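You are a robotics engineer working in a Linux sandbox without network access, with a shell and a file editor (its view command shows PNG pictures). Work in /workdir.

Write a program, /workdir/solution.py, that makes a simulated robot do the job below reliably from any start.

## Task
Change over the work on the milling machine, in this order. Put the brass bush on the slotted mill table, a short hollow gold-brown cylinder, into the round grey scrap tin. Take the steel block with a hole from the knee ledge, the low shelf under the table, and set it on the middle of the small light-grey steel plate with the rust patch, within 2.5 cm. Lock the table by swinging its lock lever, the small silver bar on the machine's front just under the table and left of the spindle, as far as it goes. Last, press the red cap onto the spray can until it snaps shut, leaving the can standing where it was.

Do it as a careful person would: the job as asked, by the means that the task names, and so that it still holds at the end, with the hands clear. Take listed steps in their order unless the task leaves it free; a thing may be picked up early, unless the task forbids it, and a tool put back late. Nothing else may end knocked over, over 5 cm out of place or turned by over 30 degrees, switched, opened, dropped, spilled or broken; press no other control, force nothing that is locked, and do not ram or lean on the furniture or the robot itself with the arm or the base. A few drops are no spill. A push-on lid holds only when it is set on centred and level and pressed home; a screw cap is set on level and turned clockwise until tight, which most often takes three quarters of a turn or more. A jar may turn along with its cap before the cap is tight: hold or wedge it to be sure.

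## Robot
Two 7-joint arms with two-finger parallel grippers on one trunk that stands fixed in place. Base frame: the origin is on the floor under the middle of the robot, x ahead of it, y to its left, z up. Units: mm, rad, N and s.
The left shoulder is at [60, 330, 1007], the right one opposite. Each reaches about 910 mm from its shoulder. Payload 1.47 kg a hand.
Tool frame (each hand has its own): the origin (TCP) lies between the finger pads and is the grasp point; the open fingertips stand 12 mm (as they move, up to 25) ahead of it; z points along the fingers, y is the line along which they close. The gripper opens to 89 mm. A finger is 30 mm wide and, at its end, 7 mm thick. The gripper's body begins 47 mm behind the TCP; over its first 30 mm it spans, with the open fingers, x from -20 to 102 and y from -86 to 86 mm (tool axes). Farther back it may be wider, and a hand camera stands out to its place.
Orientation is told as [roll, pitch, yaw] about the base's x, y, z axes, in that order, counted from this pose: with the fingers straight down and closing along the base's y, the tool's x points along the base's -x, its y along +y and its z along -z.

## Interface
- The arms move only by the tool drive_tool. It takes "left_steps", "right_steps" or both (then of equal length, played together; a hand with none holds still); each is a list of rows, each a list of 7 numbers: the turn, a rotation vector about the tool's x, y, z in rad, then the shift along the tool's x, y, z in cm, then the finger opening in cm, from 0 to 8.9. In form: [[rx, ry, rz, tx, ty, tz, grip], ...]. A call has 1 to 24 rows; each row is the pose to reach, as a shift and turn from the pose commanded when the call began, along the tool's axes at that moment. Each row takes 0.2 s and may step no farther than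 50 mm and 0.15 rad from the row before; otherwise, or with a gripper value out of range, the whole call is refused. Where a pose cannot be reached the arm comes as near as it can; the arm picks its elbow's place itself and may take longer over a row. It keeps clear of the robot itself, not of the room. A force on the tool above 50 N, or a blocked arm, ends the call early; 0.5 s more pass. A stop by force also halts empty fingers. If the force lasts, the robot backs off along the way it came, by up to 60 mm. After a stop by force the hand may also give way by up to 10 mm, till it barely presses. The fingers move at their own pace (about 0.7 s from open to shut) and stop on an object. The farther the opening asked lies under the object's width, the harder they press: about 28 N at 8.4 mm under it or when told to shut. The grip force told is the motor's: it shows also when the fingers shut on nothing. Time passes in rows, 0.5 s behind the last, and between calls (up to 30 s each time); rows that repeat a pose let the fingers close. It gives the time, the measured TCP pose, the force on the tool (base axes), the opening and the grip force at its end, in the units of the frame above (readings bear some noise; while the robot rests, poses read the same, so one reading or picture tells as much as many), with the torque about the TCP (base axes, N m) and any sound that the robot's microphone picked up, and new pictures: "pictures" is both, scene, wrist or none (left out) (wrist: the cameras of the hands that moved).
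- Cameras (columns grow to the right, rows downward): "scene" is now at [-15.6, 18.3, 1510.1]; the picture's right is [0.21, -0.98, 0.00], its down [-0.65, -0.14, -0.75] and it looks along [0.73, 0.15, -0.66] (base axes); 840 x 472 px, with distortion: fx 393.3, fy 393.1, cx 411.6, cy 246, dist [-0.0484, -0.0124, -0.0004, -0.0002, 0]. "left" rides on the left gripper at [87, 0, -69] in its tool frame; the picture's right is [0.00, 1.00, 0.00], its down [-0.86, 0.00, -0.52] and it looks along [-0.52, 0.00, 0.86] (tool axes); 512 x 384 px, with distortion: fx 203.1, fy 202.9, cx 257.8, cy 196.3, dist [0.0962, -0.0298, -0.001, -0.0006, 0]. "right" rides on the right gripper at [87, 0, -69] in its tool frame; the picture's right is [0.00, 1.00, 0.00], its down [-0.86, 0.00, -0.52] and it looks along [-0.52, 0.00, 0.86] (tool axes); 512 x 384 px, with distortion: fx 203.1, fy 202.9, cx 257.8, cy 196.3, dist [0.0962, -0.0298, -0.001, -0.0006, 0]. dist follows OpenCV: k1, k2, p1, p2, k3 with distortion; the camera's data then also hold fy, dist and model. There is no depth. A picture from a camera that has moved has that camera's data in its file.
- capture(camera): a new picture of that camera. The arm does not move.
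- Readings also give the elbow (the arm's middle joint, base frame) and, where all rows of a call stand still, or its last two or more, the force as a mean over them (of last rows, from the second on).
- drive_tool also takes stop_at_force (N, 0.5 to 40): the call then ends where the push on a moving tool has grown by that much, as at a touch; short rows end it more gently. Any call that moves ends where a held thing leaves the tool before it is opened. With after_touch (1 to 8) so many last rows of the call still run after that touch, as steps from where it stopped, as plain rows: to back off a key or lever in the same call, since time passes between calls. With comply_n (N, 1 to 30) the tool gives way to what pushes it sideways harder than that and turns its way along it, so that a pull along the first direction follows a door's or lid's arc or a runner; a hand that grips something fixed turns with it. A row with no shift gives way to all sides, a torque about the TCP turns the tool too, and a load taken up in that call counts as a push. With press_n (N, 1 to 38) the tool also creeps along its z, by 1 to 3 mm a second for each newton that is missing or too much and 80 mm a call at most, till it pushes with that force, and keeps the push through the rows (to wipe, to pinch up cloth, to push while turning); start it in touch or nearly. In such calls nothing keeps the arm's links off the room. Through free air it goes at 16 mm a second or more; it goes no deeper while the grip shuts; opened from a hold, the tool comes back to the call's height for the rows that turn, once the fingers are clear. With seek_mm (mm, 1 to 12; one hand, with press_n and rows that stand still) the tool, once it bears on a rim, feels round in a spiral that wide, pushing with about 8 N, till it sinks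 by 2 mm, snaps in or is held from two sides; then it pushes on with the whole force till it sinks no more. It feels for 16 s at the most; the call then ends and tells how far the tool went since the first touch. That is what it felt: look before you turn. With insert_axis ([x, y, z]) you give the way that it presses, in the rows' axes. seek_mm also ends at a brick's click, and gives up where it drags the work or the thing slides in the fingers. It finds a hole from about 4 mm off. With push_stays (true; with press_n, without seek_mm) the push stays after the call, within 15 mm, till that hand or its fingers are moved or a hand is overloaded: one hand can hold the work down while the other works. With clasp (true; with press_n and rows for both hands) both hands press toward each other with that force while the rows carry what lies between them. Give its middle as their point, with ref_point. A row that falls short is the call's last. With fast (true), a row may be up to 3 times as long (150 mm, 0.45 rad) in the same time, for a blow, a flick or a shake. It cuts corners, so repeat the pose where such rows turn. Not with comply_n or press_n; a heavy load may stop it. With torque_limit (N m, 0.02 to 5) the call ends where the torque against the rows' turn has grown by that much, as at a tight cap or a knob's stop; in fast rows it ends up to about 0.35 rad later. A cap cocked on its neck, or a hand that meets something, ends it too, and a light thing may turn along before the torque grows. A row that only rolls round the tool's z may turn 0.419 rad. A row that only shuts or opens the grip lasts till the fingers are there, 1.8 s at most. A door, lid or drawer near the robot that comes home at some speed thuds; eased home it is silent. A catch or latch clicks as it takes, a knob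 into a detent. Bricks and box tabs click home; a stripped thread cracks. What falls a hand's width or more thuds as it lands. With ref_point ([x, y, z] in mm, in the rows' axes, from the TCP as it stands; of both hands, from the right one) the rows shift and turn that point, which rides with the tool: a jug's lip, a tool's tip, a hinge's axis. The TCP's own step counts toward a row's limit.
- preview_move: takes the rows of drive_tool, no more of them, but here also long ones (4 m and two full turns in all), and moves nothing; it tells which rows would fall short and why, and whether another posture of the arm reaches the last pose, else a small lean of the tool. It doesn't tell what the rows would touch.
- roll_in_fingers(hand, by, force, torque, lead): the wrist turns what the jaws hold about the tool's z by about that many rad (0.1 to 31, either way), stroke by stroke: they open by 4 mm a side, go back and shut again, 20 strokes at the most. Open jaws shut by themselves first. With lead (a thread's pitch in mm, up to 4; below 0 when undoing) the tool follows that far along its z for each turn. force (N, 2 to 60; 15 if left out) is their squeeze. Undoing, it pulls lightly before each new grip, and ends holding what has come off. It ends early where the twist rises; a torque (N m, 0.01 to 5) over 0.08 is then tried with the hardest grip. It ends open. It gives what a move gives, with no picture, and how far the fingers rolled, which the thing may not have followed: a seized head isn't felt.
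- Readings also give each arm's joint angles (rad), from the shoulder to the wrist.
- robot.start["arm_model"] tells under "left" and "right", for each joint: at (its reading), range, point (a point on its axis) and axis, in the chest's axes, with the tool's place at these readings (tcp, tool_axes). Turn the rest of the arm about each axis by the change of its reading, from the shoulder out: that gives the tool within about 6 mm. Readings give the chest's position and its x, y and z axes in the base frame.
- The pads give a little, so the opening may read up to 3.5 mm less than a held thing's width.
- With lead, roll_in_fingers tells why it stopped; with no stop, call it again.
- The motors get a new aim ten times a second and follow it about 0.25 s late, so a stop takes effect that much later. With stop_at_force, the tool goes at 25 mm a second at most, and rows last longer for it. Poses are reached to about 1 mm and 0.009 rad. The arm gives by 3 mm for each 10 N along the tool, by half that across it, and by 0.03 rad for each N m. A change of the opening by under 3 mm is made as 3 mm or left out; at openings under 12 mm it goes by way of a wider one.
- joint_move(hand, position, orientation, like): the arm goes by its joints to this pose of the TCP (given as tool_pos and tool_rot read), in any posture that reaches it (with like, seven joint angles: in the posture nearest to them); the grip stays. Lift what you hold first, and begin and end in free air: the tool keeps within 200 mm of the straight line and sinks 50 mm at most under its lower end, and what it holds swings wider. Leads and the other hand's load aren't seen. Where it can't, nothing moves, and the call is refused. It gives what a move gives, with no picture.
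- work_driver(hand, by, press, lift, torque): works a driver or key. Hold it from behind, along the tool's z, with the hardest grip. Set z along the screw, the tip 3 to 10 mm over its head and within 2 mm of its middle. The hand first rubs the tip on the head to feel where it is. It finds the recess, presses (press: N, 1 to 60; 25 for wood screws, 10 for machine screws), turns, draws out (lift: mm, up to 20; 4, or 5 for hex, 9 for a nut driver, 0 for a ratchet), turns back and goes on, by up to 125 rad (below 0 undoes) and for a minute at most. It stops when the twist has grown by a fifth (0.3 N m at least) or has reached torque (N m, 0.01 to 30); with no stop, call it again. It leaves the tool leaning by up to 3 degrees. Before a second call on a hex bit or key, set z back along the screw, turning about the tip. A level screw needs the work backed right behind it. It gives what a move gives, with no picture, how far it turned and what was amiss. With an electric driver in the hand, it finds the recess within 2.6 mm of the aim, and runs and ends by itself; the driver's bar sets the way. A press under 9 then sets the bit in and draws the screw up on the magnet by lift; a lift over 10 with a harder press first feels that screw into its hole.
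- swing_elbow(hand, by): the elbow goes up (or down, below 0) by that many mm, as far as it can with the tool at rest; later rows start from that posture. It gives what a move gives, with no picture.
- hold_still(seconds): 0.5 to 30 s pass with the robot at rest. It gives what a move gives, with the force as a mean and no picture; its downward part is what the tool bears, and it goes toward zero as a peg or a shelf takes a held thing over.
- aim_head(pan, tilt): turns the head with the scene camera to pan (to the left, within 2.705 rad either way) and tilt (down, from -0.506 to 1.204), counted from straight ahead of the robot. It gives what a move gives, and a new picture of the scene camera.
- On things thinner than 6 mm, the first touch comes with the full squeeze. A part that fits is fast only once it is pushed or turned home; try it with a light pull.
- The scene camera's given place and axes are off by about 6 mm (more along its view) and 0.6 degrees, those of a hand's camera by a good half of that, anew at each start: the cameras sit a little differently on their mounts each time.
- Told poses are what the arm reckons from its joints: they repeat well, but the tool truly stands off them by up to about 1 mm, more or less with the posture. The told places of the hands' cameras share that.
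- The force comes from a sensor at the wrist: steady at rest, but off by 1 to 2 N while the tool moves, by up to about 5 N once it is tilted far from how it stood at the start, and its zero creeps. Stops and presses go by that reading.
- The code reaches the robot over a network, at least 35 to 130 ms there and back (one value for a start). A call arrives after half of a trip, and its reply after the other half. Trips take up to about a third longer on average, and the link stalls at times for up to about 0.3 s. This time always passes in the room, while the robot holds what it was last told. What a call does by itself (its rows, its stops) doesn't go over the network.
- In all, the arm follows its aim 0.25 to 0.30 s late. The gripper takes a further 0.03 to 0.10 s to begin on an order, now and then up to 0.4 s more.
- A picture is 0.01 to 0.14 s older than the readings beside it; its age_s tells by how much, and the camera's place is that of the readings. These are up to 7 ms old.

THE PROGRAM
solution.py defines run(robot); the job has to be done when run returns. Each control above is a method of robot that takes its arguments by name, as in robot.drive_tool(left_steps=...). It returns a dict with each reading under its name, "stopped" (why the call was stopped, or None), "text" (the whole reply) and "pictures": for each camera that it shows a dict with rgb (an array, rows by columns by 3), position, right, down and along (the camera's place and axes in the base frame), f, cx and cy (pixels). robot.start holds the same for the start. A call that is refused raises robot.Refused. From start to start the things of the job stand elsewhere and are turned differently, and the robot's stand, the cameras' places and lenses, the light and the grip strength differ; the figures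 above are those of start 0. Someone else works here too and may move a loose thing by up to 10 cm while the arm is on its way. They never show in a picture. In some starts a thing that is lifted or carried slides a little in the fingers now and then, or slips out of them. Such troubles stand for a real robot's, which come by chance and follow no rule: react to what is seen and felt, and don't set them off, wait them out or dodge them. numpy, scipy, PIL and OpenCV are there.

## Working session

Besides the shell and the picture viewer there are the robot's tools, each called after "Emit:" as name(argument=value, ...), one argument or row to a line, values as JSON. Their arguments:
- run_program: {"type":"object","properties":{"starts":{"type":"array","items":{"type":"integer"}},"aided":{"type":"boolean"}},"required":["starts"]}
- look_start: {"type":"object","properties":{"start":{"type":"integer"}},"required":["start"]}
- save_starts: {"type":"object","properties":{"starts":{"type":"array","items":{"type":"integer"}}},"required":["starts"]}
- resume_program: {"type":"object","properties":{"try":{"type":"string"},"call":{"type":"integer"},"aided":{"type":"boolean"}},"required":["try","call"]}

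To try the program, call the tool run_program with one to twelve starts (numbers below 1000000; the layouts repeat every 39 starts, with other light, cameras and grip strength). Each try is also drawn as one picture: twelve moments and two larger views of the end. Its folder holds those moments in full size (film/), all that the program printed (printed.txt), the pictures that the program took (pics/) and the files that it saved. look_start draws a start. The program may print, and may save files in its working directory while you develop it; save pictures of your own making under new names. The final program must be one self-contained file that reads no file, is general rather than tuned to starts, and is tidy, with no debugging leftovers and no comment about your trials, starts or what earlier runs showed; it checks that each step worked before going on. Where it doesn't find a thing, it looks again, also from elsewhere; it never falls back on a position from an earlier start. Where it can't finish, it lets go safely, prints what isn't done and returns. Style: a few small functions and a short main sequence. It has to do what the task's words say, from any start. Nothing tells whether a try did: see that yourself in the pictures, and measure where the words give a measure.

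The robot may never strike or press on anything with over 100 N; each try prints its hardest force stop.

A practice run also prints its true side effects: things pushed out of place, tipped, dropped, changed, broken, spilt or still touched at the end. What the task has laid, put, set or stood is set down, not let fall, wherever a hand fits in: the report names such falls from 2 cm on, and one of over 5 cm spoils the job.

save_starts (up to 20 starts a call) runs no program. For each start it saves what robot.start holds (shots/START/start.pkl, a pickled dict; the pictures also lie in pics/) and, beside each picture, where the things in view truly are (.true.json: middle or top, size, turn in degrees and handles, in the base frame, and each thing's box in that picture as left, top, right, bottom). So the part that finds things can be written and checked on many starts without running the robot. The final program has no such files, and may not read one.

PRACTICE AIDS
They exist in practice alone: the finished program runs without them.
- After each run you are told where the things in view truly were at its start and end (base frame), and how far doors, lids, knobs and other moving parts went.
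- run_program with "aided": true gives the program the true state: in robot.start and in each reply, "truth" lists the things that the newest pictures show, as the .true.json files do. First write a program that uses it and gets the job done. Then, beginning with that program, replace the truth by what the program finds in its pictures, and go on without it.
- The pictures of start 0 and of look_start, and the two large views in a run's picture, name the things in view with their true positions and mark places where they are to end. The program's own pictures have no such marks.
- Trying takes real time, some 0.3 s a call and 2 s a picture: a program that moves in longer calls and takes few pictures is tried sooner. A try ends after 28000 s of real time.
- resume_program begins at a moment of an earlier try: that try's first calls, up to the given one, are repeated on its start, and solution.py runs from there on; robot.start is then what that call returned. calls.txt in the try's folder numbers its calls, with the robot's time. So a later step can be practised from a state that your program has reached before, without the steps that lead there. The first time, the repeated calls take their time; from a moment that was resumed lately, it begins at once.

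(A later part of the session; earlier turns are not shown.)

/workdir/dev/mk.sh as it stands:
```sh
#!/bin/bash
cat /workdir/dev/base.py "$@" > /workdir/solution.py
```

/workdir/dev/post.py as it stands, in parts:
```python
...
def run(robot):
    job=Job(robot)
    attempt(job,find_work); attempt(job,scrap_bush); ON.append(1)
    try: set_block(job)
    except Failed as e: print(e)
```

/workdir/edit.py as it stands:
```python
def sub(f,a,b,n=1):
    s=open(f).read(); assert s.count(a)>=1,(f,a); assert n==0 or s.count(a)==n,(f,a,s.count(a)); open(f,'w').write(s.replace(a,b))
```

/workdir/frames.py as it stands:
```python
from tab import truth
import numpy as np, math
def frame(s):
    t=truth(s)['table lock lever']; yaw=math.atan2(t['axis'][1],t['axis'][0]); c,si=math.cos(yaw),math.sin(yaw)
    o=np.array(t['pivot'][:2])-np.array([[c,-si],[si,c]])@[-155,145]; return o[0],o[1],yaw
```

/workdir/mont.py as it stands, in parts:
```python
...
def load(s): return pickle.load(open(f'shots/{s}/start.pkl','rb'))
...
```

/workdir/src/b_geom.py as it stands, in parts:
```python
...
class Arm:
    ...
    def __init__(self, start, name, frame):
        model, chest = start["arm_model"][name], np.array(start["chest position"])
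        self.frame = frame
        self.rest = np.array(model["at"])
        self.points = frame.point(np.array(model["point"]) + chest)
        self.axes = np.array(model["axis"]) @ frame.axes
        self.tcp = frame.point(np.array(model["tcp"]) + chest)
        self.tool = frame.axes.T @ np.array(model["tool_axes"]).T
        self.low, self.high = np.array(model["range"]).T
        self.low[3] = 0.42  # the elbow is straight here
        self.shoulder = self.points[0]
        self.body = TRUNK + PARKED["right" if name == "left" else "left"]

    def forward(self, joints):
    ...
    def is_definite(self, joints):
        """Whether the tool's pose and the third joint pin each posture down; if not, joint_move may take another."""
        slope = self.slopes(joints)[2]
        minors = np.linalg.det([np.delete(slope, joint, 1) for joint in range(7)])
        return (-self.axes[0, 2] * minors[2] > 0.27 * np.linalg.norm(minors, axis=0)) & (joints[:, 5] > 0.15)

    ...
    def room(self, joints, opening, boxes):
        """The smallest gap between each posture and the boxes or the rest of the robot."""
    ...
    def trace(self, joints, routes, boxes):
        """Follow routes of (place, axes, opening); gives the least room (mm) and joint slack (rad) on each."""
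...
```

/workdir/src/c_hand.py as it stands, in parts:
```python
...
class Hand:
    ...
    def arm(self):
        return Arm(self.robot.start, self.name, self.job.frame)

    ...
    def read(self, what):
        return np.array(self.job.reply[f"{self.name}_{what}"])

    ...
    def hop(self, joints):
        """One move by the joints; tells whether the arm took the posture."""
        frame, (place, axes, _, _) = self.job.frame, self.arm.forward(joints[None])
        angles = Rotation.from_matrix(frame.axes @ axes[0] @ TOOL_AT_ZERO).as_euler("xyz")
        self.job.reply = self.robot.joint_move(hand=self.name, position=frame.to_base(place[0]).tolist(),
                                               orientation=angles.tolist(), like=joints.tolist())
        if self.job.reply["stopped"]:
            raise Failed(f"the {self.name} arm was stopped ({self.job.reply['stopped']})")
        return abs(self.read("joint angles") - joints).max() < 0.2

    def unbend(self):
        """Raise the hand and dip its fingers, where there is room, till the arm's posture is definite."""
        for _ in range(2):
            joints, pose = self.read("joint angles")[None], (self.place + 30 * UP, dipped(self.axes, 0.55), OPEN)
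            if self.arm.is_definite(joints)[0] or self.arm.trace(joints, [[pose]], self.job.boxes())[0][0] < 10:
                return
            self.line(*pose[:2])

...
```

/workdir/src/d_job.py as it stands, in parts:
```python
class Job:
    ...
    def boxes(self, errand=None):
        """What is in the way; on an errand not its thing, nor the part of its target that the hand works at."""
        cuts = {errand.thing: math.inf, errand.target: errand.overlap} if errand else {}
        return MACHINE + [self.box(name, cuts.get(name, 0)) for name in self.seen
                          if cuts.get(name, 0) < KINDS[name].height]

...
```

```bash
cd /workdir && cat plan2.py; echo ------; cat tip.py; echo -----; cat dev/off.py; echo -----; cat dev/post.py; echo ----; cat fake.py; cat edit.py mk.sh; nproc
```

```text
"offline planning check printing the chosen price: python plan2.py '<starts>' [jitter seed]"
import sys
exec(open('plan.py').read().split("def one(a)")[0])
costs=_c
_sorted=sorted
def sorted(x,**k):
    r=_sorted(x,**k)
    if r and isinstance(r[0],tuple) and isinstance(r[0][1],Hand): print('%s%.0f'%(r[0][1].name[0],r[0][0]),end=' ')
    return r
_sw=Hand.swing
def sw(s,g):
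    r=_sw(s,g)
    if not r: print('NOWAY',end=' ')
    return r
Hand.swing=sw
def one(a):
    out=io.StringIO(); t=time.time(); f=setup(*a); b=TR['block'].copy()
    with contextlib.redirect_stdout(out): run(f)
    return f'{a[0]} ({FR[0]:.0f},{FR[1]:.0f}) {b[0]:.0f},{b[1]:.0f},{np.degrees(wrap(b[3],np.pi/2)):.0f}: '+out.getvalue().replace('\n',' | ').replace('All done. |','')
if __name__=='__main__':
    with mp.Pool(2) as P:
        for r in P.imap(one,[(s,int(sys.argv[2]) if len(sys.argv)>2 else None) for s in eval(sys.argv[1])]): print(r,flush=True)
------
"stand_up planning across layouts"
import sys,multiprocessing as mp
exec(open('plan2.py').read().split('\ndef one(a)')[0])
N=[0]; _h=Hand.hop
def hop(s,j): N[0]+=1; return _h(s,j)
Hand.hop=hop
def one(s):
    out=io.StringIO(); f=setup(s); job=Job(f); job.frame=Frame(*FR); job.seen={k:v for k,v in TR.items() if k!='bush'}
    g=np.random.default_rng(s)
    with contextlib.redirect_stdout(out):
      for k in range(2):
        TR['block']=job.seen['block']=TR['plate']*[1,1,1,0]+[0,0,42,g.uniform(0,3.14)]; job.kinds['block']=SIDE
        try:
            hand,route=approach(job,TIPPED_BLOCK); take(job,hand,route,TIPPED_BLOCK); N[0]=0
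            try: tip_over(job,hand)
            except Failed as e:
                if 'rest' not in str(e): raise
            print('hops',N[0],end=' | '); hand.opening=OPEN; hand.move(hand.place+120*UP)
        except Failed as e: print(e,end=' | ')
    return f'{s} ({FR[0]:.0f},{FR[1]:.0f}) '+out.getvalue()
SIDE=Kind(42, 42, math.pi, 0.37,[],[],[])
_find=find
def find(hand,kind): return TR['block'].copy(),1.
if __name__=='__main__':
    with mp.Pool(2) as P:
        for r in P.imap(one,eval(sys.argv[1])): print(r,flush=True)
-----


np.set_printoptions(suppress=True, linewidth=200, precision=2)
_hop=Hand.hop
def hop(self,joints):
    j0=self.read('joint angles')
    try: r=_hop(self,joints)
    except Exception as e:
        print('HOP',self.name,j0,joints,str(e)[:100]); raise
    if abs(self.read('joint angles')-joints).max()>0.1: print('OFF',self.name,j0,joints,self.read('joint angles'))
    return r
Hand.hop=hop
-----


import inspect
np.set_printoptions(suppress=True, linewidth=200, precision=2)
_line=Hand.line; _hop=Hand.hop
def line(self,place,axes=None,step=30.,**k):
    j0=self.read('joint angles'); who=[f.function for f in inspect.stack()[1:5] if f.function not in('line','move','follow')][0]
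    tcp,tool,_,_=self.arm.forward(j0[None]); turn=self.axes if axes is None else axes
    sw=Rotation.from_matrix(turn@tool[0].T).as_rotvec(); j=j0[None]
    n=1+int(max(np.linalg.norm(place-tcp[0])/40,abs(sw).max()/.2))
    for s in np.arange(1,n+1)/n: j,miss=self.arm.inverse(j,tcp+s*(place-tcp),Rotation.from_rotvec(s*sw).as_matrix()@tool,3)
    r=_line(self,place,axes,step,**k); j1=self.read('joint angles')
    if ON and (abs(j1-j0).max()>.25): print(f"{self.job.reply['clock']:.0f}{self.name[0]} {who} {self.place.round()} t{math.degrees(math.acos(-self.axes[2,2])):.0f} got {j1} pred {j[0] if abs(j[0]-j1).max()>.15 else 'ok'}")
    return r
def hop(self,joints):
    if ON: print('  hop',joints)
    return _hop(self,joints)
Hand.line=line; Hand.hop=hop; ON=[]
def run(robot):
    job=Job(robot)
    attempt(job,find_work); attempt(job,scrap_bush); ON.append(1)
    try: set_block(job)
    except Failed as e: print(e)
----
"kinematic stand-in for the robot (no contacts)"
import pickle,numpy as np,kin
from scipy.spatial.transform import Rotation as Rot
from tab import truth
def full_truth(s):
    t=truth(s)
    if 'lid' not in t:
        p=np.array(t['table lock lever']['pivot']); t['lid']=dict(name='lid',centre=list(p+[35,-305,148]),foot_top_z=[940,985],yaw=0)
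    return t
class Fake:
    class Refused(Exception): pass
    def __init__(f,s):
        f.start=pickle.load(open(f'shots/{s}/start.pkl','rb')); f.t=full_truth(s); f.start['truth']=list(f.t.values())
        f.arm={h:kin.Arm(f.start,h) for h in('left','right')}; f.q={h:f.arm[h].at.copy() for h in f.arm}; f.w={h:89. for h in f.arm}
    def rep(f):
        r=dict(stopped=None,text='',truth=list(f.t.values()),clock=0,pictures={})
        for h in f.arm:
            p,R,_,_=f.arm[h].fk(f.q[h]); r[h+'_tool_pos']=p.tolist(); r[h+'_tool_rot']=Rot.from_matrix(R@kin.R0).as_euler('xyz').tolist()
            r[h+'_joint angles']=f.q[h].tolist(); r[h+'_ft_force']=[0,0,0]; r[h+'_moment']=[0,0,0]; r[h+'_gripper_width']=f.w[h]; r[h+'_finger_force']=0
        return r
    def drive_tool(f,left_steps=None,right_steps=None,**k):
        for h,rows in(('left',left_steps),('right',right_steps)):
            if rows:
                p,R,_,_=f.arm[h].fk(f.q[h])
                for r in rows:
                    f.q[h],_=f.arm[h].ik(p+R@np.array(r[3:6])*10,R@Rot.from_rotvec(r[:3]).as_matrix(),f.q[h],it=10); f.w[h]=r[6]*10
        return f.rep()
    def joint_move(f,hand,position,orientation,like):
        f.q[hand],_=f.arm[hand].ik(np.array(position),kin.rmat(orientation),like); return f.rep()
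    def capture(f,camera): return f.rep()
    def aim_head(f,pan,tilt): return f.rep()
def sub(f,a,b,n=1):
    s=open(f).read(); assert s.count(a)>=1,(f,a); assert n==0 or s.count(a)==n,(f,a,s.count(a)); open(f,'w').write(s.replace(a,b))
cat src/a_head.py src/b_geom.py src/d_see.py src/c_hand.py src/d_job.py src/e_steps.py $@ > solution.py
2
```

```bash
cd /workdir && export OMP_NUM_THREADS=1 && cp -r src src_v9a && cat plan.py && python - <<'E'
import pickle,numpy as np
s=pickle.load(open('shots/5/start.pkl','rb'))
for h in('left','right'): print(h,s['arm_model'][h]['range'],np.round(s['arm_model'][h]['axis'],2).tolist())
E
```

```text
"offline planning check on the kinematic stand-in: python plan.py '<starts>' [jitter seed]"
import sys,time,io,multiprocessing as mp
exec(''.join(open(f'src/{n}.py').read() for n in('a_head','b_geom','d_see','c_hand','d_job','e_steps')))
TUMBLED={}
from fake import Fake
from frames import frame
from cases import local,NAMES
calibrate=lambda *a:(np.zeros(3),0); View=lambda *a:None; Hand.view=lambda s:s
def find_machine(v): return Frame(*FR),1
def find(hand,kind):
    n=[k for k in KINDS if KINDS[k] is kind][0]; T=TR[n]
    return T.copy(),float(abs(T[1]-hand.place[1])<260 and (T[2]<900)==(hand.place[2]<1000 and hand.place[0]<-180 and hand.place[2]<970) and not(n=='can' and TR['cap'][2]>1100))
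def hold_of(h,e): return (14 if e is BLOCK and abs(h.axes[2,2])>.85 else e.grips[0][1])*h.axes[2]+[0,0,tips_ahead(KINDS[e.thing].width)-13]
_lower=lower
def lower(job,hand,errand):
    try: _lower(job,hand,errand)
    except Failed as e:
        if 'come to rest' not in str(e): raise
    hand.move(hand.place+20*UP); job.heard='snap' if errand is CAP else ''
    TR[errand.thing]=TR[errand.target]+[0,0,errand.rest,0]
    print(errand.thing,hand.name[0],'%.0f'%np.degrees(np.arccos(-hand.axes[2,2])),end='; ')
holds_brass=lambda *a:False
push_home=lambda *a,**k:None
_g=Hand.grip
def g2(s,o): _g(s,o); return 59 if s.place[1]<0 and s.place[2]>900 else 42
Hand.grip=g2
see_lever=lambda h:(LEVER_PIVOT,1.22)
ATTEMPTS=2
_c=costs
def costs(hand,o,j,b):
    p=_c(hand,o,j,b)
    if len(o)>20 and len(o[0][1])>1 and len({tuple(x) for x in j})>1: print('<%s %.0f>'%(hand.name[0],p.min()),end='')
    return p
def setup(s,seed=None):
    global FR,TR
    f=Fake(s); FR=np.array(frame(s)); TR={n:local(FR,f.t[N]) for n,N in NAMES.items()}
    if seed is not None:
        g=np.random.default_rng([seed,s]); TR['block']=np.array([g.uniform(-255,-190),g.uniform(118,150),764,g.uniform(0,7)])
    return f
def one(a):
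    out=io.StringIO(); t=time.time(); f=setup(*a); b=TR['block'].copy()
    with contextlib.redirect_stdout(out): run(f)
    return f'{a[0]} ({FR[0]:.0f},{FR[1]:.0f}) blk {b[0]:.0f},{b[1]:.0f},{np.degrees(wrap(b[3],np.pi/2)):.0f}: '+out.getvalue().replace('\n',' | ')+f' {time.time()-t:.0f}s'
if __name__=='__main__':
    with mp.Pool(2) as P:
        for r in P.imap(one,[(s,int(sys.argv[2]) if len(sys.argv)>2 else None) for s in eval(sys.argv[1])]): print(r,flush=True)
left [[-3.05433, 3.05433], [-2.02458, 2.05949], [-3.05433, 3.05433], [-0.05236, 3.15905], [-3.05433, 3.05433], [-1.65806, 3.10669], [-3.05433, 3.05433]] [[0.0, 0.0, -1.0], [0.9, 0.43, 0.0], [0.15, -0.31, -0.94], [0.66, 0.74, -0.14], [-0.74, 0.59, -0.34], [0.62, 0.78, 0.0], [-0.0, -0.0, 1.0]]
right [[-3.05433, 3.05433], [-2.02458, 2.05949], [-3.05433, 3.05433], [-0.05236, 3.15905], [-3.05433, 3.05433], [-1.65806, 3.10669], [-3.05433, 3.05433]] [[0.0, 0.0, 1.0], [-0.63, 0.78, 0.0], [-0.17, -0.14, 0.98], [-0.69, 0.72, -0.02], [0.67, 0.65, 0.36], [-0.69, 0.72, 0.0], [-0.0, 0.0, -1.0]]
```

```bash
cd /workdir && export OMP_NUM_THREADS=1 && python - <<'E'
from edit import sub
sub('src/c_hand.py','''            if self.arm.is_definite(joints)[0] or self.arm.trace(joints, [[pose]], self.job.boxes())[0][0] < 10:
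                return
''','''            room, slack = self.arm.trace(joints, [[pose]], self.job.boxes())
            if self.arm.is_definite(joints)[0] or room[0] < 10 or slack[0] < 0.25:
                return
''')
sub('src/c_hand.py','''        frame, (place, axes, _, _) = self.job.frame, self.arm.forward(joints[None])
''','''        frame, (place, axes, links, _) = self.job.frame, self.arm.forward(joints[None])
''')
sub('src/c_hand.py','''        return abs(self.read("joint angles") - joints).max() < 0.2
''','''        return abs(self.arm.forward(self.read("joint angles")[None])[2] - links).max() < 35
''')
sub('src/b_geom.py','''        self.low[3] = 0.42  # the elbow is straight here
''','''        self.low[3] = 0.42  # the elbow is straight here
        self.low[[0, 2]], self.high[[0, 2]] = -2.5, 2.5  # no winding the shoulder right round
''')
sub('plan2.py','''    with contextlib.redirect_stdout(out): run(f)
    return f'{a[0]} ''','''    Q=[]; _r=f.rep; f.rep=lambda:(Q.extend(f.q.values()),_r())[1]
    with contextlib.redirect_stdout(out): run(f); print(abs(np.array(Q)).max(0)[[0,2,4]].round(1),np.array(Q)[:,5].min().round(1),end='')
    return f'{a[0]} ''')
E
sh mk.sh; (time python plan2.py 'range(39)') > v/plan_a.txt 2>&1; cat v/plan_a.txt
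```

```text
0 (725,30) -216,140,-25: r0 l2 l0 bush l 15; l0 l0 l1 l13 block l 55; l0 r4 r0 r2 cap r 50; r0  [1.2 0.5 2.1] -1.3
1 (725,30) -206,144,-45: r0 l2 l0 bush l 15; l0 l0 l1 r10 block r 55; l2 r4 r0 r3 cap r 50; r0  [1.5 0.8 2.1] -0.8
2 (725,30) -233,135,14: r0 l2 l0 bush l 15; l0 l0 l1 l5 block l 45; l0 r4 r0 r2 cap r 50; r0  [1.2 0.7 2.1] -0.2
3 (675,80) -200,141,-32: r1 l2 l0 bush l 15; l0 l0 l3 r21 block r 63; l2 r9 r1 r2 cap r 50; r1  [1.9 1.  2.3] -0.9
4 (775,30) -233,135,14: r0 l2 l2 bush l 22; l0 l0 l1 l5 block l 45; l0 r4 r0 r2 cap r 50; r0  [1.2 0.5 2.1] -0.2
5 (775,30) -189,144,-38: r0 l2 l0 bush l 15; l0 l0 l1 l22 block l 63; l0 r4 r0 r4 cap r 50; r0  [1.2 0.6 2.1] -1.3
6 (775,30) -191,136,2: r0 l2 l0 bush l 15; l0 l0 l1 r13 block r 63; l2 r4 r0 r2 cap r 50; r0  [1.2 1.  2.1] -0.2
7 (569,-527) -239,139,8: r4 r1 r1 bush r 15; r1 r1 r1 l6 block l 45; l0 l7 r6 r7 cap r 50; r4  [2.  0.9 1. ] -0.9
8 (725,30) -233,135,14: r0 l2 l0 bush l 15; l0 l0 l1 l5 block l 45; l0 r4 r0 r2 cap r 50; r0  [1.2 0.7 2.1] -0.2
9 (725,80) -210,143,2: r1 l2 l0 bush l 15; l0 l0 r2 r8 block r 55; l2 r10 r1 r3 cap r 50; r1  [1.2 0.6 2.4] -0.2
10 (725,30) -233,135,14: r0 l2 l0 bush l 15; l0 l0 l1 l6 block l 45; l0 r4 r0 r3 cap r 50; r0  [1.2 0.7 2.1] -0.2
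11 (725,80) -233,135,14: r1 l2 l0 bush l 15; l0 l0 r2 l6 block l 45; l0 r10 r1 r5 cap r 58; r1  [1.2 1.2 2.4] -0.4
12 (725,30) -193,140,-27: r0 l2 l0 bush l 15; l0 l0 l1 l18 block l 63; l0 r4 r0 r2 cap r 50; r0  [1.3 0.5 2.1] -1.4
13 (725,30) -233,135,14: r0 l2 l0 bush l 15; l0 l0 l1 l5 block l 45; l0 r4 r0 r2 cap r 50; r0  [1.3 0.7 2.1] -0.2
14 (725,30) -183,143,33: r0 l2 l0 bush l 15; l0 l0 l1 l18 block l 72; l0 r4 r0 l4 cap l 50; l1  [1.3 1.1 2.1] -0.1
15 (725,30) -201,145,15: r0 l2 l0 bush l 15; l0 l0 l1 r9 block r 55; l2 r4 r0 r3 cap r 50; r0  [1.2 0.5 2.1] -0.0
16 (725,30) -205,142,-9: r0 l2 l0 bush l 15; l0 l0 l1 r10 block r 55; l2 r4 r0 l4 cap l 50; l1  [1.3 0.6 2.1] -0.1
17 (675,80) -233,135,14: r1 l2 l0 bush l 15; l0 l0 l3 r7 block r 45; l2 r9 r1 r2 cap r 50; r1  [1.2 0.4 2.3] -0.2
18 (675,80) -220,145,-25: r1 l2 l0 bush l 15; l0 l0 l3 r14 block r 63; l2 r9 r1 l4 cap l 50; l1  [1.2 0.4 2.3] -0.9
19 (675,80) -189,144,-33: r1 l2 l0 bush l 15; l0 l0 l3 l39 block l 72; l0 r9 r1 r2 cap r 50; r1  [1.2 0.4 2.3] -0.2
20 (534,-491) -233,135,14: r7 r1 r3 bush r 30; r1 r1 r1 r6 block r 45; r1 l8 r8 r8 cap r 50; r7  [2.  0.9 1.8] -0.9
21 (725,30) -233,135,14: r0 l2 l0 bush l 15; l0 l0 l1 l5 block l 45; l0 r4 r0 r3 cap r 50; r0  [1.2 0.7 2.1] -0.2
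22 (625,30) -184,143,-28: r0 l3 l0 bush l 15; l2 l2 r2 l65 block l 72; l2 r9 r0 r3 cap r 50; r0  [1.2 0.8 2.4] -0.2
23 (825,30) -246,137,6: r0 l2 l0 bush l 15; l0 l0 l1 l4 block l 45; l0 r4 r0 r4 cap r 50; r0  [1.2 0.4 2.2] 0.1
24 (725,80) -233,135,14: r1 l2 l0 bush l 15; l0 l0 r2 r5 block r 45; l2 r10 r1 r2 cap r 50; r1  [1.3 0.3 2.4] -0.2
25 (725,30) -222,147,12: r0 l2 l0 bush l 15; l0 l0 l1 l8 block l 45; l0 r4 r0 r2 cap r 50; r0  [1.3 0.7 2.1] -0.2
26 (725,80) -233,135,14: r1 l2 l0 bush l 15; l0 l0 r2 l8 block l 45; l0 r10 r1 r2 cap r 50; r1  [1.2 1.2 2.4] -0.2
27 (725,30) -202,138,10: r0 l2 l0 bush l 15; l0 l0 l1 r11 block r 55; l2 r4 r0 r3 cap r 50; r0  [1.2 0.4 2.1] -0.2
28 (725,80) -233,135,14: r1 l2 l0 bush l 15; l0 l0 r2 l6 block l 45; l0 r10 r1 l4 cap l 50; l1  [1.2 1.2 2.4] -0.1
29 (725,30) -233,135,14: r0 l2 l0 bush l 15; l0 l0 l1 l5 block l 45; l0 r4 r0 r2 cap r 50; r0  [1.2 0.7 2.1] -0.2
30 (725,80) -233,135,14: r1 l2 l0 bush l 15; l0 l0 r2 l6 block l 45; l0 r10 r1 r2 cap r 50; r1  [1.2 1.2 2.4] -0.2
31 (775,80) -233,135,14: r1 l2 l1 bush l 15; l0 l0 r2 l6 block l 45; l0 r4 r1 r2 cap r 50; r1  [1.2 0.6 2.2] -0.1
32 (675,30) -188,139,5: r0 l2 l0 bush l 15; l0 l0 l1 r13 block r 63; l2 r4 r0 r2 cap r 50; r0  [1.3 0.6 2. ] -0.2
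33 (725,30) -190,138,9: r0 l2 l0 bush l 15; l0 l0 l1 r13 block r 63; l2 r4 r0 r2 cap r 50; r0  [1.2 0.4 2.1] -0.2
34 (775,30) -233,135,14: r0 l2 l3 bush l 22; l0 l0 l1 l6 block l 45; l0 r4 r0 r2 cap r 50; r0  [1.2 0.5 2.1] -0.2
35 (775,30) -193,138,-6: r0 l2 l0 bush l 15; l0 l0 l1 r12 block r 63; l2 r4 r0 r2 cap r 50; r0  [1.2 0.6 2.1] -0.2
36 (725,30) -257,141,2: r0 l2 l0 bush l 15; l0 l0 l1 r8 block r 45; l2 r4 r0 r2 cap r 50; r0  [1.3 0.4 2.1] -0.2
37 (675,30) -233,135,14: r0 l2 l0 bush l 15; l0 l0 l1 l6 block l 45; l0 r4 r0 r2 cap r 50; r0  [1.3 1.  2. ] -0.2
38 (675,30) -233,135,14: r0 l2 l0 bush l 15; l0 l0 l1 l6 block l 45; l0 r4 r0 r7 cap r 58; r0  [1.9 1.6 2. ] -0.5

real	7m57.406s
user	14m59.555s
sys	0m23.380s
```

```bash
cd /workdir && sh mk.sh dev/off.py && cp -r src src_v9b
```

```text
(no output)
```

Emit:
run_program(
  starts=[785,792,780,794,799,802,800,787,783,488],
)

```text
start 785: the program ran to its end; ended at 273 s after 159 calls; force stops 0; side effects: none; picture: runs/075_start785/film.png
truly, at the start (base frame, mm): blind bush middle [715.0, 176.0, 978.0], turned -90.0 degrees; scrap tin middle [759.0, 377.0, 970.0], turned 163.0 degrees; half-chamfered steel block middle [586.0, 174.0, 747.0], turned -38.0 degrees; steel plate middle [715.0, 176.0, 948.0], turned -90.0 degrees; table lock lever middle [620.0, 165.0, 815.0], turned to 0.0 degrees (shut 0.0, open 70.0); penetrating oil can middle [665.0, -257.0, 1021.0], turned -63.0 degrees; quill lock lever middle [743.0, -98.0, 1332.0], turned to 0.0 degrees (shut 0.0, open 80.0); spindle middle [775.0, 30.0, 1168.0], turned to 0.0 degrees (shut 0.0, open 360.0)
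truly, at the end (base frame, mm): blind bush middle [757.0, 374.0, 974.0], turned -72.0 degrees; scrap tin middle [757.0, 375.0, 970.0], turned 164.0 degrees; half-chamfered steel block middle [716.0, 177.0, 974.0], turned -13.0 degrees; steel plate middle [715.0, 176.0, 948.0], turned -90.0 degrees; table lock lever middle [620.0, 172.0, 806.0], turned to 70.0 degrees (shut 0.0, open 70.0); penetrating oil can middle [664.0, -256.0, 1021.0], turned -63.0 degrees; green tray middle [100.0, -920.0, 914.0], turned -89.0 degrees; plug gauge middle [-76.0, -849.0, 908.0], turned -75.0 degrees
truly, parts that move: table lock lever turns from 0 (shut) to 70 (open) degrees: 0 at the start, 0 to 70 on the way, 70 at the end; quill lock lever turns from 0 (shut) to 80 (open) degrees: 0 at the start, 0 to 0 on the way, 0 at the end; spindle turns from 0 (shut) to 360 (open) degrees: 0 at the start, 0 to 0 on the way, 0 at the end; quill slides from 0 (shut) to 60 (open) mm: -0 at the start, -0 to -0 on the way, -0 at the end; saddle lock lever turns from 0 (shut) to 70 (open) degrees: 0 at the start, 0 to 0 on the way, 0 at the end; mill table slides from -60 (shut) to 60 (open) mm: 0 at the start, 0 to 0 on the way, 0 at the end; right table handwheel turns from 0 (shut) to 360 (open) degrees: 0 at the start, 0 to 0 on the way, 0 at the end; left table handwheel turns from 0 (shut) to 360 (open) degrees: 0 at the start, 0 to 0 on the way, 0 at the end
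All done.

start 792: the program ran to its end; ended at 261 s after 154 calls; force stops 0; side effects: none; picture: runs/075_start792/film.png
truly, at the start (base frame, mm): blind bush middle [665.0, 254.0, 978.0], turned -90.0 degrees; scrap tin middle [645.0, 403.0, 970.0], turned -90.0 degrees; half-chamfered steel block middle [532.0, 170.0, 747.0], turned 63.0 degrees; steel plate middle [665.0, 254.0, 948.0], turned -90.0 degrees; table lock lever middle [570.0, 165.0, 815.0], turned to 0.0 degrees (shut 0.0, open 70.0); penetrating oil can middle [708.0, -255.0, 1021.0], turned 174.0 degrees; mains switch middle [558.0, -25.0, 1422.0], turned to 90.0 degrees (shut 0.0, open 90.0); quill lock lever middle [693.0, -98.0, 1332.0], turned to 0.0 degrees (shut 0.0, open 80.0); quill middle [725.0, 30.0, 1292.0], slid to -0.0 (shut 0.0, open 60.0); lid middle [605.0, -130.0, 963.0], turned -90.0 degrees; spindle middle [725.0, 30.0, 1168.0], turned to 0.0 degrees (shut 0.0, open 360.0)
truly, at the end (base frame, mm): blind bush middle [644.0, 404.0, 974.0], turned -74.0 degrees; scrap tin middle [643.0, 404.0, 970.0], turned -90.0 degrees; half-chamfered steel block middle [667.0, 254.0, 974.0], turned 83.0 degrees; steel plate middle [665.0, 254.0, 948.0], turned -90.0 degrees; table lock lever middle [570.0, 172.0, 806.0], turned to 70.0 degrees (shut 0.0, open 70.0); penetrating oil can middle [707.0, -256.0, 1021.0], turned 173.0 degrees; green tray middle [50.0, -920.0, 914.0], turned -89.0 degrees
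truly, parts that move: table lock lever turns from 0 (shut) to 70 (open) degrees: 0 at the start, 0 to 70 on the way, 70 at the end; mains switch turns from 0 (shut) to 90 (open) degrees: 90 at the start, 90 to 90 on the way, 90 at the end; quill lock lever turns from 0 (shut) to 80 (open) degrees: 0 at the start, 0 to 0 on the way, 0 at the end; quill slides from 0 (shut) to 60 (open) mm: -0 at the start, -0 to -0 on the way, -0 at the end; spindle turns from 0 (shut) to 360 (open) degrees: 0 at the start, 0 to 0 on the way, 0 at the end; saddle lock lever turns from 0 (shut) to 70 (open) degrees: 0 at the start, 0 to 0 on the way, 0 at the end; mill table slides from -60 (shut) to 60 (open) mm: 0 at the start, 0 to 0 on the way, 0 at the end; right table handwheel turns from 0 (shut) to 360 (open) degrees: 0 at the start, 0 to 0 on the way, 0 at the end
All done.

start 780: the program ran to its end; ended at 264 s after 152 calls; force stops 0; side effects: none; picture: runs/075_start780/film.png
truly, at the start (base frame, mm): blind bush middle [665.0, 235.0, 978.0], turned -90.0 degrees; scrap tin middle [684.0, 383.0, 970.0], turned -37.0 degrees; half-chamfered steel block middle [509.0, 170.0, 746.0], turned -115.0 degrees; steel plate middle [665.0, 235.0, 948.0], turned -90.0 degrees; table lock lever middle [570.0, 165.0, 815.0], turned to 0.0 degrees (shut 0.0, open 70.0); penetrating oil can middle [745.0, -270.0, 1021.0], turned -165.0 degrees; mains switch middle [558.0, -25.0, 1422.0], turned to 90.0 degrees (shut 0.0, open 90.0); speed dial middle [558.0, -25.0, 1475.0], turned to 0.0 degrees (shut -50.0, open 50.0); quill lock lever middle [693.0, -98.0, 1332.0], turned to 0.0 degrees (shut 0.0, open 80.0); lid middle [605.0, -130.0, 963.0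], turned -90.0 degrees; quill middle [725.0, 30.0, 1292.0], slid to -0.0 (shut 0.0, open 60.0)
truly, at the end (base frame, mm): blind bush middle [681.0, 387.0, 974.0], turned -75.0 degrees; scrap tin middle [681.0, 385.0, 970.0], turned -37.0 degrees; half-chamfered steel block middle [665.0, 235.0, 974.0], turned -99.0 degrees; steel plate middle [665.0, 235.0, 948.0], turned -90.0 degrees; table lock lever middle [570.0, 172.0, 806.0], turned to 70.0 degrees (shut 0.0, open 70.0); penetrating oil can middle [745.0, -270.0, 1021.0], turned -165.0 degrees; green tray middle [50.0, -920.0, 914.0], turned -89.0 degrees
truly, parts that move: table lock lever turns from 0 (shut) to 70 (open) degrees: 0 at the start, 0 to 70 on the way, 70 at the end; mains switch turns from 0 (shut) to 90 (open) degrees: 90 at the start, 90 to 90 on the way, 90 at the end; speed dial turns from -50 (shut) to 50 (open) degrees: 0 at the start, 0 to 0 on the way, 0 at the end; quill lock lever turns from 0 (shut) to 80 (open) degrees: 0 at the start, 0 to 0 on the way, 0 at the end; quill slides from 0 (shut) to 60 (open) mm: -0 at the start, -0 to -0 on the way, -0 at the end; spindle turns from 0 (shut) to 360 (open) degrees: 0 at the start, 0 to 0 on the way, 0 at the end; feed lever turns from 0 (shut) to 66 (open) degrees: -0 at the start, -0 to -0 on the way, -0 at the end; saddle lock lever turns from 0 (shut) to 70 (open) degrees: 0 at the start, 0 to 0 on the way, 0 at the end
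All done.

start 794: the program ran to its end; ended at 289 s after 169 calls; force stops 0; side effects: none; picture: runs/075_start794/film.png
truly, at the start (base frame, mm): blind bush middle [665.0, 233.0, 978.0], turned -90.0 degrees; scrap tin middle [708.0, 398.0, 970.0], turned 102.0 degrees; half-chamfered steel block middle [542.0, 173.0, 747.0], turned 33.0 degrees; steel plate middle [665.0, 233.0, 948.0], turned -90.0 degrees; table lock lever middle [570.0, 165.0, 815.0], turned to 0.0 degrees (shut 0.0, open 70.0); penetrating oil can middle [633.0, -223.0, 1021.0], turned 125.0 degrees; quill lock lever middle [693.0, -98.0, 1332.0], turned to 0.0 degrees (shut 0.0, open 80.0); spindle middle [725.0, 30.0, 1168.0], turned to 0.0 degrees (shut 0.0, open 360.0); quill middle [725.0, 30.0, 1292.0], slid to -0.0 (shut 0.0, open 60.0); lid middle [605.0, -130.0, 963.0], turned -90.0 degrees
truly, at the end (base frame, mm): blind bush middle [706.0, 400.0, 974.0], turned -73.0 degrees; scrap tin middle [706.0, 401.0, 970.0], turned 101.0 degrees; half-chamfered steel block middle [665.0, 233.0, 974.0], turned 20.0 degrees; steel plate middle [665.0, 233.0, 948.0], turned -90.0 degrees; table lock lever middle [570.0, 172.0, 806.0], turned to 70.0 degrees (shut 0.0, open 70.0); penetrating oil can middle [633.0, -223.0, 1021.0], turned 125.0 degrees; green tray middle [50.0, -920.0, 914.0], turned -89.0 degrees
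truly, parts that move: table lock lever turns from 0 (shut) to 70 (open) degrees: 0 at the start, 0 to 70 on the way, 70 at the end; quill lock lever turns from 0 (shut) to 80 (open) degrees: 0 at the start, 0 to 0 on the way, 0 at the end; spindle turns from 0 (shut) to 360 (open) degrees: 0 at the start, 0 to 0 on the way, 0 at the end; quill slides from 0 (shut) to 60 (open) mm: -0 at the start, -0 to -0 on the way, -0 at the end; saddle lock lever turns from 0 (shut) to 70 (open) degrees: 0 at the start, 0 to 0 on the way, 0 at the end; mill table slides from -60 (shut) to 60 (open) mm: 0 at the start, 0 to 0 on the way, 0 at the end; right table handwheel turns from 0 (shut) to 360 (open) degrees: 0 at the start, 0 to 0 on the way, 0 at the end; left table handwheel turns from 0 (shut) to 360 (open) degrees: 0 at the start, 0 to 0 on the way, 0 at the end
All done.

start 799: the program ran to its end; ended at 272 s after 155 calls; force stops 0; side effects: none; picture: runs/075_start799/film.png
truly, at the start (base frame, mm): blind bush middle [615.0, 305.0, 978.0], turned -90.0 degrees; scrap tin middle [595.0, 453.0, 970.0], turned -90.0 degrees; half-chamfered steel block middle [486.0, 224.0, 747.0], turned -123.0 degrees; steel plate middle [615.0, 305.0, 948.0], turned -90.0 degrees; table lock lever middle [520.0, 215.0, 815.0], turned to 0.0 degrees (shut 0.0, open 70.0); penetrating oil can middle [637.0, -260.0, 1021.0], turned 0.0 degrees; mains switch middle [508.0, 25.0, 1422.0], turned to 90.0 degrees (shut 0.0, open 90.0); lid middle [555.0, -80.0, 963.0], turned -90.0 degrees; quill lock lever middle [643.0, -48.0, 1332.0], turned to 0.0 degrees (shut 0.0, open 80.0); spindle middle [675.0, 80.0, 1168.0], turned to 0.0 degrees (shut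 0.0, open 360.0); quill middle [675.0, 80.0, 1292.0], slid to -0.0 (shut 0.0, open 60.0)
truly, at the end (base frame, mm): blind bush middle [599.0, 456.0, 974.0], turned -75.0 degrees; scrap tin middle [595.0, 454.0, 970.0], turned -90.0 degrees; half-chamfered steel block middle [616.0, 306.0, 974.0], turned -154.0 degrees; steel plate middle [615.0, 305.0, 948.0], turned -90.0 degrees; table lock lever middle [520.0, 222.0, 806.0], turned to 70.0 degrees (shut 0.0, open 70.0); penetrating oil can middle [635.0, -260.0, 1021.0], turned 0.0 degrees; raw steel block middle [235.0, -790.0, 922.0], turned -98.0 degrees; red tray middle [280.0, -870.0, 914.0], turned -91.0 degrees; green tray middle [0.0, -870.0, 914.0], turned -89.0 degrees; plug gauge middle [-176.0, -799.0, 908.0], turned -75.0 degrees
truly, parts that move: table lock lever turns from 0 (shut) to 70 (open) degrees: 0 at the start, 0 to 70 on the way, 70 at the end; mains switch turns from 0 (shut) to 90 (open) degrees: 90 at the start, 90 to 90 on the way, 90 at the end; quill lock lever turns from 0 (shut) to 80 (open) degrees: 0 at the start, 0 to 0 on the way, 0 at the end; spindle turns from 0 (shut) to 360 (open) degrees: 0 at the start, 0 to 0 on the way, 0 at the end; quill slides from 0 (shut) to 60 (open) mm: -0 at the start, -0 to -0 on the way, -0 at the end; saddle lock lever turns from 0 (shut) to 70 (open) degrees: 0 at the start, 0 to 0 on the way, 0 at the end; mill table slides from -60 (shut) to 60 (open) mm: 0 at the start, 0 to 0 on the way, 0 at the end; right table handwheel turns from 0 (shut) to 360 (open) degrees: 0 at the start, 0 to 0 on the way, 0 at the end
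All done.

start 802: the program ran to its end; ended at 295 s after 169 calls; force stops 0; side effects: none; picture: runs/075_start802/film.png
truly, at the start (base frame, mm): blind bush middle [565.0, 238.0, 978.0], turned -90.0 degrees; scrap tin middle [609.0, 368.0, 970.0], turned -171.0 degrees; half-chamfered steel block middle [441.0, 173.0, 747.0], turned 152.0 degrees; steel plate middle [565.0, 238.0, 948.0], turned -90.0 degrees; table lock lever middle [470.0, 165.0, 815.0], turned to 0.0 degrees (shut 0.0, open 70.0); penetrating oil can middle [691.0, -286.0, 1021.0], turned 93.0 degrees; mains switch middle [458.0, -25.0, 1422.0], turned to 90.0 degrees (shut 0.0, open 90.0); quill lock lever middle [593.0, -98.0, 1332.0], turned to 0.0 degrees (shut 0.0, open 80.0); lid middle [505.0, -130.0, 963.0], turned -90.0 degrees; speed dial middle [458.0, -25.0, 1475.0], turned to 0.0 degrees (shut -50.0, open 50.0); spindle middle [625.0, 30.0, 1168.0], turned to 0.0 degrees (shut 0.0, open 360.0); quill middle [625.0, 30.0, 1292.0], slid to -0.0 (shut 0.0, open 60.0); flat file middle [631.0, -376.0, 947.0], turned -94.0 degrees; mill table middle [599.0, 54.0, 911.0], slid to 0.0 (shut -60.0, open 60.0); saddle lock lever middle [463.0, -172.0, 805.0], turned to 0.0 degrees (shut 0.0, open 70.0)
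truly, at the end (base frame, mm): blind bush middle [607.0, 364.0, 974.0], turned -73.0 degrees; scrap tin middle [607.0, 366.0, 970.0], turned -170.0 degrees; half-chamfered steel block middle [564.0, 238.0, 974.0], turned 108.0 degrees; steel plate middle [565.0, 238.0, 948.0], turned -90.0 degrees; table lock lever middle [470.0, 172.0, 806.0], turned to 70.0 degrees (shut 0.0, open 70.0); penetrating oil can middle [691.0, -285.0, 1021.0], turned 93.0 degrees; red tray middle [230.0, -920.0, 914.0], turned -91.0 degrees; green tray middle [-50.0, -920.0, 914.0], turned -89.0 degrees
truly, parts that move: table lock lever turns from 0 (shut) to 70 (open) degrees: 0 at the start, 0 to 70 on the way, 70 at the end; mains switch turns from 0 (shut) to 90 (open) degrees: 90 at the start, 90 to 90 on the way, 90 at the end; quill lock lever turns from 0 (shut) to 80 (open) degrees: 0 at the start, 0 to 0 on the way, 0 at the end; speed dial turns from -50 (shut) to 50 (open) degrees: 0 at the start, 0 to 0 on the way, 0 at the end; spindle turns from 0 (shut) to 360 (open) degrees: 0 at the start, 0 to 0 on the way, 0 at the end; quill slides from 0 (shut) to 60 (open) mm: -0 at the start, -0 to -0 on the way, -0 at the end; mill table slides from -60 (shut) to 60 (open) mm: 0 at the start, 0 to 0 on the way, 0 at the end; saddle lock lever turns from 0 (shut) to 70 (open) degrees: 0 at the start, 0 to 0 on the way, 0 at the end
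OFF right [ 0.7  -0.37  0.41  2.16 -0.85  1.35  1.06] [ 0.45  0.01  0.78  2.17 -1.71  0.9   2.13] [ 0.65  0.01  0.58  2.17 -1.7   0.9   2.13]
All done.

start 800: the program ran to its end; ended at 307 s after 178 calls; force stops 0; side effects: none; picture: runs/075_start800/film.png
truly, at the start (base frame, mm): blind bush middle [643.0, -298.0, 978.0], turned -135.0 degrees; scrap tin middle [825.0, -264.0, 970.0], turned -48.0 degrees; half-chamfered steel block middle [465.0, -231.0, 746.0], turned -121.0 degrees; steel plate middle [643.0, -298.0, 948.0], turned -135.0 degrees; table lock lever middle [520.0, -286.0, 815.0], turned to 0.0 degrees (shut 0.0, open 70.0); penetrating oil can middle [298.0, -620.0, 1021.0], turned -94.0 degrees; quill lock lever middle [421.0, -560.0, 1332.0], turned to 0.0 degrees (shut 0.0, open 80.0); quill middle [534.0, -491.0, 1292.0], slid to -0.0 (shut 0.0, open 60.0); spindle middle [534.0, -491.0, 1168.0], turned to 0.0 degrees (shut 0.0, open 360.0); lid middle [336.0, -520.0, 963.0], turned -135.0 degrees; mill table middle [533.0, -456.0, 911.0], slid to 0.0 (shut -60.0, open 60.0)
truly, at the end (base frame, mm): blind bush middle [824.0, -261.0, 974.0], turned -132.0 degrees; scrap tin middle [823.0, -262.0, 970.0], turned -49.0 degrees; half-chamfered steel block middle [642.0, -298.0, 974.0], turned -86.0 degrees; steel plate middle [643.0, -298.0, 948.0], turned -135.0 degrees; table lock lever middle [525.0, -282.0, 806.0], turned to 70.0 degrees (shut 0.0, open 70.0); penetrating oil can middle [298.0, -620.0, 1021.0], turned -94.0 degrees; flat file middle [252.0, -783.0, 947.0], turned -139.0 degrees; lid middle [298.0, -620.0, 1093.0], turned -100.0 degrees; right table handwheel middle [137.0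, -823.0, 858.0], turned to 0.0 degrees (shut 0.0, open 360.0)
truly, parts that move: table lock lever turns from 0 (shut) to 70 (open) degrees: 0 at the start, 0 to 70 on the way, 70 at the end; quill lock lever turns from 0 (shut) to 80 (open) degrees: 0 at the start, 0 to 0 on the way, 0 at the end; quill slides from 0 (shut) to 60 (open) mm: -0 at the start, -0 to -0 on the way, -0 at the end; spindle turns from 0 (shut) to 360 (open) degrees: 0 at the start, 0 to 0 on the way, 0 at the end; mill table slides from -60 (shut) to 60 (open) mm: 0 at the start, 0 to 0 on the way, 0 at the end; saddle lock lever turns from 0 (shut) to 70 (open) degrees: 0 at the start, 0 to 0 on the way, 0 at the end; orange air gun trigger turns from 0 (shut) to 14 (open) degrees: -0 at the start, -0 to -0 on the way, -0 at the end; saddle slides from -20 (shut) to 40 (open) mm: 0 at the start, 0 to 0 on the way, 0 at the end
OFF right [ 0.59 -0.15 -0.54  2.25 -0.23  0.24  0.16] [ 0.44 -0.07 -0.04  2.01 -0.6   0.83  0.95] [ 0.61 -0.06 -0.2   2.   -0.61  0.84  0.95]
OFF right [ 0.61 -0.06 -0.2   2.   -0.61  0.84  0.95] [ 0.29  0.02  0.46  1.77 -0.98  1.42  1.73] [ 0.74  0.02  0.01  1.77 -0.97  1.42  1.73]
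All done.

start 787: the program ran to its end; ended at 300 s after 144 calls; force stops 0; side effects: chip tin was pushed out of place; chip tin is still touched; picture: runs/075_start787/film.png
truly, at the start (base frame, mm): blind bush middle [608.0, -311.0, 978.0], turned -135.0 degrees; scrap tin middle [733.0, -246.0, 970.0], turned -157.0 degrees; half-chamfered steel block middle [498.0, -260.0, 746.0], turned 143.0 degrees; steel plate middle [608.0, -311.0, 948.0], turned -135.0 degrees; table lock lever middle [555.0, -322.0, 815.0], turned to 0.0 degrees (shut 0.0, open 70.0); penetrating oil can middle [367.0, -755.0, 1021.0], turned 83.0 degrees; quill middle [569.0, -527.0, 1292.0], slid to -0.0 (shut 0.0, open 60.0); spindle middle [569.0, -527.0, 1168.0], turned to 0.0 degrees (shut 0.0, open 360.0); lid middle [371.0, -555.0, 963.0], turned -135.0 degrees
truly, at the end (base frame, mm): blind bush middle [-96.0, -644.0, 1105.0], turned 143.0 degrees; scrap tin middle [-93.0, -639.0, 1113.0], turned 81.0 degrees; half-chamfered steel block middle [498.0, -260.0, 746.0], turned 143.0 degrees; steel plate middle [608.0, -311.0, 948.0], turned -135.0 degrees; table lock lever middle [555.0, -322.0, 815.0], turned to 0.0 degrees (shut 0.0, open 70.0); penetrating oil can middle [367.0, -755.0, 1021.0], turned 83.0 degrees; steel slug middle [-64.0, -640.0, 1093.0], turned 143.0 degrees; steel slug middle [-74.0, -653.0, 1087.0], turned -114.0 degrees; steel slug middle [-117.0, -628.0, 1089.0], turned -145.0 degrees; raw steel block middle [-295.0, -893.0, 922.0], turned -134.0 degrees; raw steel block middle [-357.0, -831.0, 922.0], turned -143.0 degrees; flat file middle [287.0, -818.0, 947.0], turned -139.0 degrees; right table handwheel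 middle [172.0, -858.0, 858.0], turned to 0.0 degrees (shut 0.0, open 360.0); raw steel block middle [-351.0, -950.0, 922.0], turned -131.0 degrees
truly, parts that move: table lock lever turns from 0 (shut) to 70 (open) degrees: 0 at the start, 0 to 0 on the way, 0 at the end; quill slides from 0 (shut) to 60 (open) mm: -0 at the start, -0 to -0 on the way, -0 at the end; spindle turns from 0 (shut) to 360 (open) degrees: 0 at the start, 0 to 0 on the way, 0 at the end; saddle lock lever turns from 0 (shut) to 70 (open) degrees: 0 at the start, 0 to 0 on the way, 0 at the end; mill table slides from -60 (shut) to 60 (open) mm: 0 at the start, 0 to 0 on the way, 0 at the end; orange air gun trigger turns from 0 (shut) to 14 (open) degrees: -0 at the start, -0 to -0 on the way, -0 at the end; left table handwheel turns from 0 (shut) to 360 (open) degrees: 0 at the start, 0 to 0 on the way, 0 at the end; saddle slides from -20 (shut) to 40 (open) mm: 0 at the start, 0 to 0 on the way, 0 at the end
scrap_bush: the right hand did not get through (stopped in row 3 (right hand): the held thing left the tool; the commanded pose is now the measured one)
OFF right [ 0.09  0.02 -0.06  1.8  -0.    1.06  0.  ] [ 0.22  0.02  0.42  1.78 -1.    1.33  1.68] [ 0.42  0.01  0.23  1.78 -0.99  1.32  1.68]
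OFF right [ 0.42  0.01  0.22  1.78 -0.99  1.32  1.68] [ 0.1  -0.07  0.22  1.82 -0.25  1.38  1.58] [ 0.27 -0.07  0.06  1.83 -0.26  1.38  1.59]
scrap_bush: did not find the bush and the tin
scrap_bush: did not find the bush and the tin
scrap_bush: did not find the bush and the tin
scrap_bush: did not find the tin
Not done: bush into the tin; block onto the plate; lock the table; cap onto the can

start 783: the program ran to its end; ended at 291 s after 165 calls; force stops 0; side effects: none; picture: runs/075_start783/film.png
truly, at the start (base frame, mm): blind bush middle [615.0, 296.0, 978.0], turned -90.0 degrees; scrap tin middle [595.0, 444.0, 970.0], turned -90.0 degrees; half-chamfered steel block middle [476.0, 221.0, 746.0], turned 58.0 degrees; steel plate middle [615.0, 296.0, 948.0], turned -90.0 degrees; table lock lever middle [520.0, 215.0, 815.0], turned to 0.0 degrees (shut 0.0, open 70.0); penetrating oil can middle [661.0, -236.0, 1021.0], turned -113.0 degrees; mains switch middle [508.0, 25.0, 1422.0], turned to 90.0 degrees (shut 0.0, open 90.0); quill lock lever middle [643.0, -48.0, 1332.0], turned to 0.0 degrees (shut 0.0, open 80.0); lid middle [555.0, -80.0, 963.0], turned -90.0 degrees; spindle middle [675.0, 80.0, 1168.0], turned to 0.0 degrees (shut 0.0, open 360.0); quill middle [675.0, 80.0, 1292.0], slid to -0.0 (shut 0.0, open 60.0); saddle lock lever middle [513.0, -122.0, 805.0], turned to 0.0 degrees (shut 0.0, open 70.0); flat file middle [681.0, -326.0, 947.0], turned -94.0 degrees; mill table middle [649.0, 104.0, 911.0], slid to 0.0 (shut -60.0, open 60.0)
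truly, at the end (base frame, mm): blind bush middle [595.0, 445.0, 974.0], turned -74.0 degrees; scrap tin middle [594.0, 444.0, 970.0], turned -90.0 degrees; half-chamfered steel block middle [615.0, 296.0, 974.0], turned 49.0 degrees; steel plate middle [615.0, 296.0, 948.0], turned -90.0 degrees; table lock lever middle [520.0, 222.0, 806.0], turned to 70.0 degrees (shut 0.0, open 70.0); penetrating oil can middle [662.0, -236.0, 1021.0], turned -113.0 degrees; raw steel block middle [235.0, -790.0, 922.0], turned -98.0 degrees; red tray middle [280.0, -870.0, 914.0], turned -91.0 degrees; green tray middle [0.0, -870.0, 914.0], turned -89.0 degrees; plug gauge middle [-176.0, -799.0, 908.0], turned -75.0 degrees
truly, parts that move: table lock lever turns from 0 (shut) to 70 (open) degrees: 0 at the start, 0 to 70 on the way, 70 at the end; mains switch turns from 0 (shut) to 90 (open) degrees: 90 at the start, 90 to 90 on the way, 90 at the end; quill lock lever turns from 0 (shut) to 80 (open) degrees: 0 at the start, 0 to 0 on the way, 0 at the end; spindle turns from 0 (shut) to 360 (open) degrees: 0 at the start, 0 to 0 on the way, 0 at the end; quill slides from 0 (shut) to 60 (open) mm: -0 at the start, -0 to -0 on the way, -0 at the end; saddle lock lever turns from 0 (shut) to 70 (open) degrees: 0 at the start, 0 to 0 on the way, 0 at the end; mill table slides from -60 (shut) to 60 (open) mm: 0 at the start, 0 to 0 on the way, 0 at the end; right table handwheel turns from 0 (shut) to 360 (open) degrees: 0 at the start, 0 to 0 on the way, 0 at the end
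All done.

start 488: the program ran to its end; ended at 304 s after 177 calls; force stops 0; side effects: none; picture: runs/075_start488/film.png
truly, at the start (base frame, mm): blind bush middle [643.0, -298.0, 978.0], turned -135.0 degrees; scrap tin middle [825.0, -264.0, 970.0], turned -48.0 degrees; half-chamfered steel block middle [465.0, -231.0, 746.0], turned -121.0 degrees; steel plate middle [643.0, -298.0, 948.0], turned -135.0 degrees; table lock lever middle [520.0, -286.0, 815.0], turned to 0.0 degrees (shut 0.0, open 70.0); penetrating oil can middle [298.0, -620.0, 1021.0], turned -94.0 degrees; quill middle [534.0, -491.0, 1292.0], slid to -0.0 (shut 0.0, open 60.0); spindle middle [534.0, -491.0, 1168.0], turned to 0.0 degrees (shut 0.0, open 360.0); lid middle [336.0, -520.0, 963.0], turned -135.0 degrees; mill table middle [533.0, -456.0, 911.0], slid to 0.0 (shut -60.0, open 60.0)
truly, at the end (base frame, mm): blind bush middle [823.0, -263.0, 974.0], turned -133.0 degrees; scrap tin middle [823.0, -262.0, 970.0], turned -48.0 degrees; half-chamfered steel block middle [641.0, -298.0, 974.0], turned -87.0 degrees; steel plate middle [643.0, -298.0, 948.0], turned -135.0 degrees; table lock lever middle [525.0, -282.0, 806.0], turned to 70.0 degrees (shut 0.0, open 70.0); penetrating oil can middle [296.0, -619.0, 1021.0], turned -95.0 degrees; flat file middle [252.0, -783.0, 947.0], turned -139.0 degrees; lid middle [296.0, -619.0, 1093.0], turned -100.0 degrees; right table handwheel middle [137.0, -823.0, 858.0], turned to 0.0 degrees (shut 0.0, open 360.0)
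truly, parts that move: table lock lever turns from 0 (shut) to 70 (open) degrees: 0 at the start, 0 to 70 on the way, 70 at the end; quill slides from 0 (shut) to 60 (open) mm: -0 at the start, -0 to -0 on the way, -0 at the end; spindle turns from 0 (shut) to 360 (open) degrees: 0 at the start, 0 to 0 on the way, 0 at the end; mill table slides from -60 (shut) to 60 (open) mm: 0 at the start, 0 to 0 on the way, 0 at the end; saddle lock lever turns from 0 (shut) to 70 (open) degrees: 0 at the start, 0 to 0 on the way, 0 at the end; orange air gun trigger turns from 0 (shut) to 14 (open) degrees: -0 at the start, -0 to -0 on the way, -0 at the end; right table handwheel turns from 0 (shut) to 360 (open) degrees: 0 at the start, 0 to 0 on the way, 0 at the end; saddle slides from -20 (shut) to 40 (open) mm: 0 at the start, 0 to 0 on the way, 0 at the end
OFF right [ 0.58 -0.15 -0.53  2.25 -0.23  0.24  0.17] [ 0.44 -0.07 -0.03  2.01 -0.61  0.83  0.95] [ 0.6  -0.07 -0.19  2.01 -0.62  0.84  0.96]
OFF right [ 0.6  -0.07 -0.19  2.01 -0.62  0.84  0.96] [ 0.3   0.02  0.46  1.77 -0.98  1.42  1.73] [ 0.74  0.01  0.01  1.77 -0.98  1.41  1.73]
OFF left [ 0.21 -0.1  -0.23  1.83  0.07  1.27  0.03] [ 0.96  0.13 -0.52  1.78  0.15  0.87  0.05] [ 0.85  0.12 -0.4   1.78  0.12  0.87  0.07]
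All done.
```

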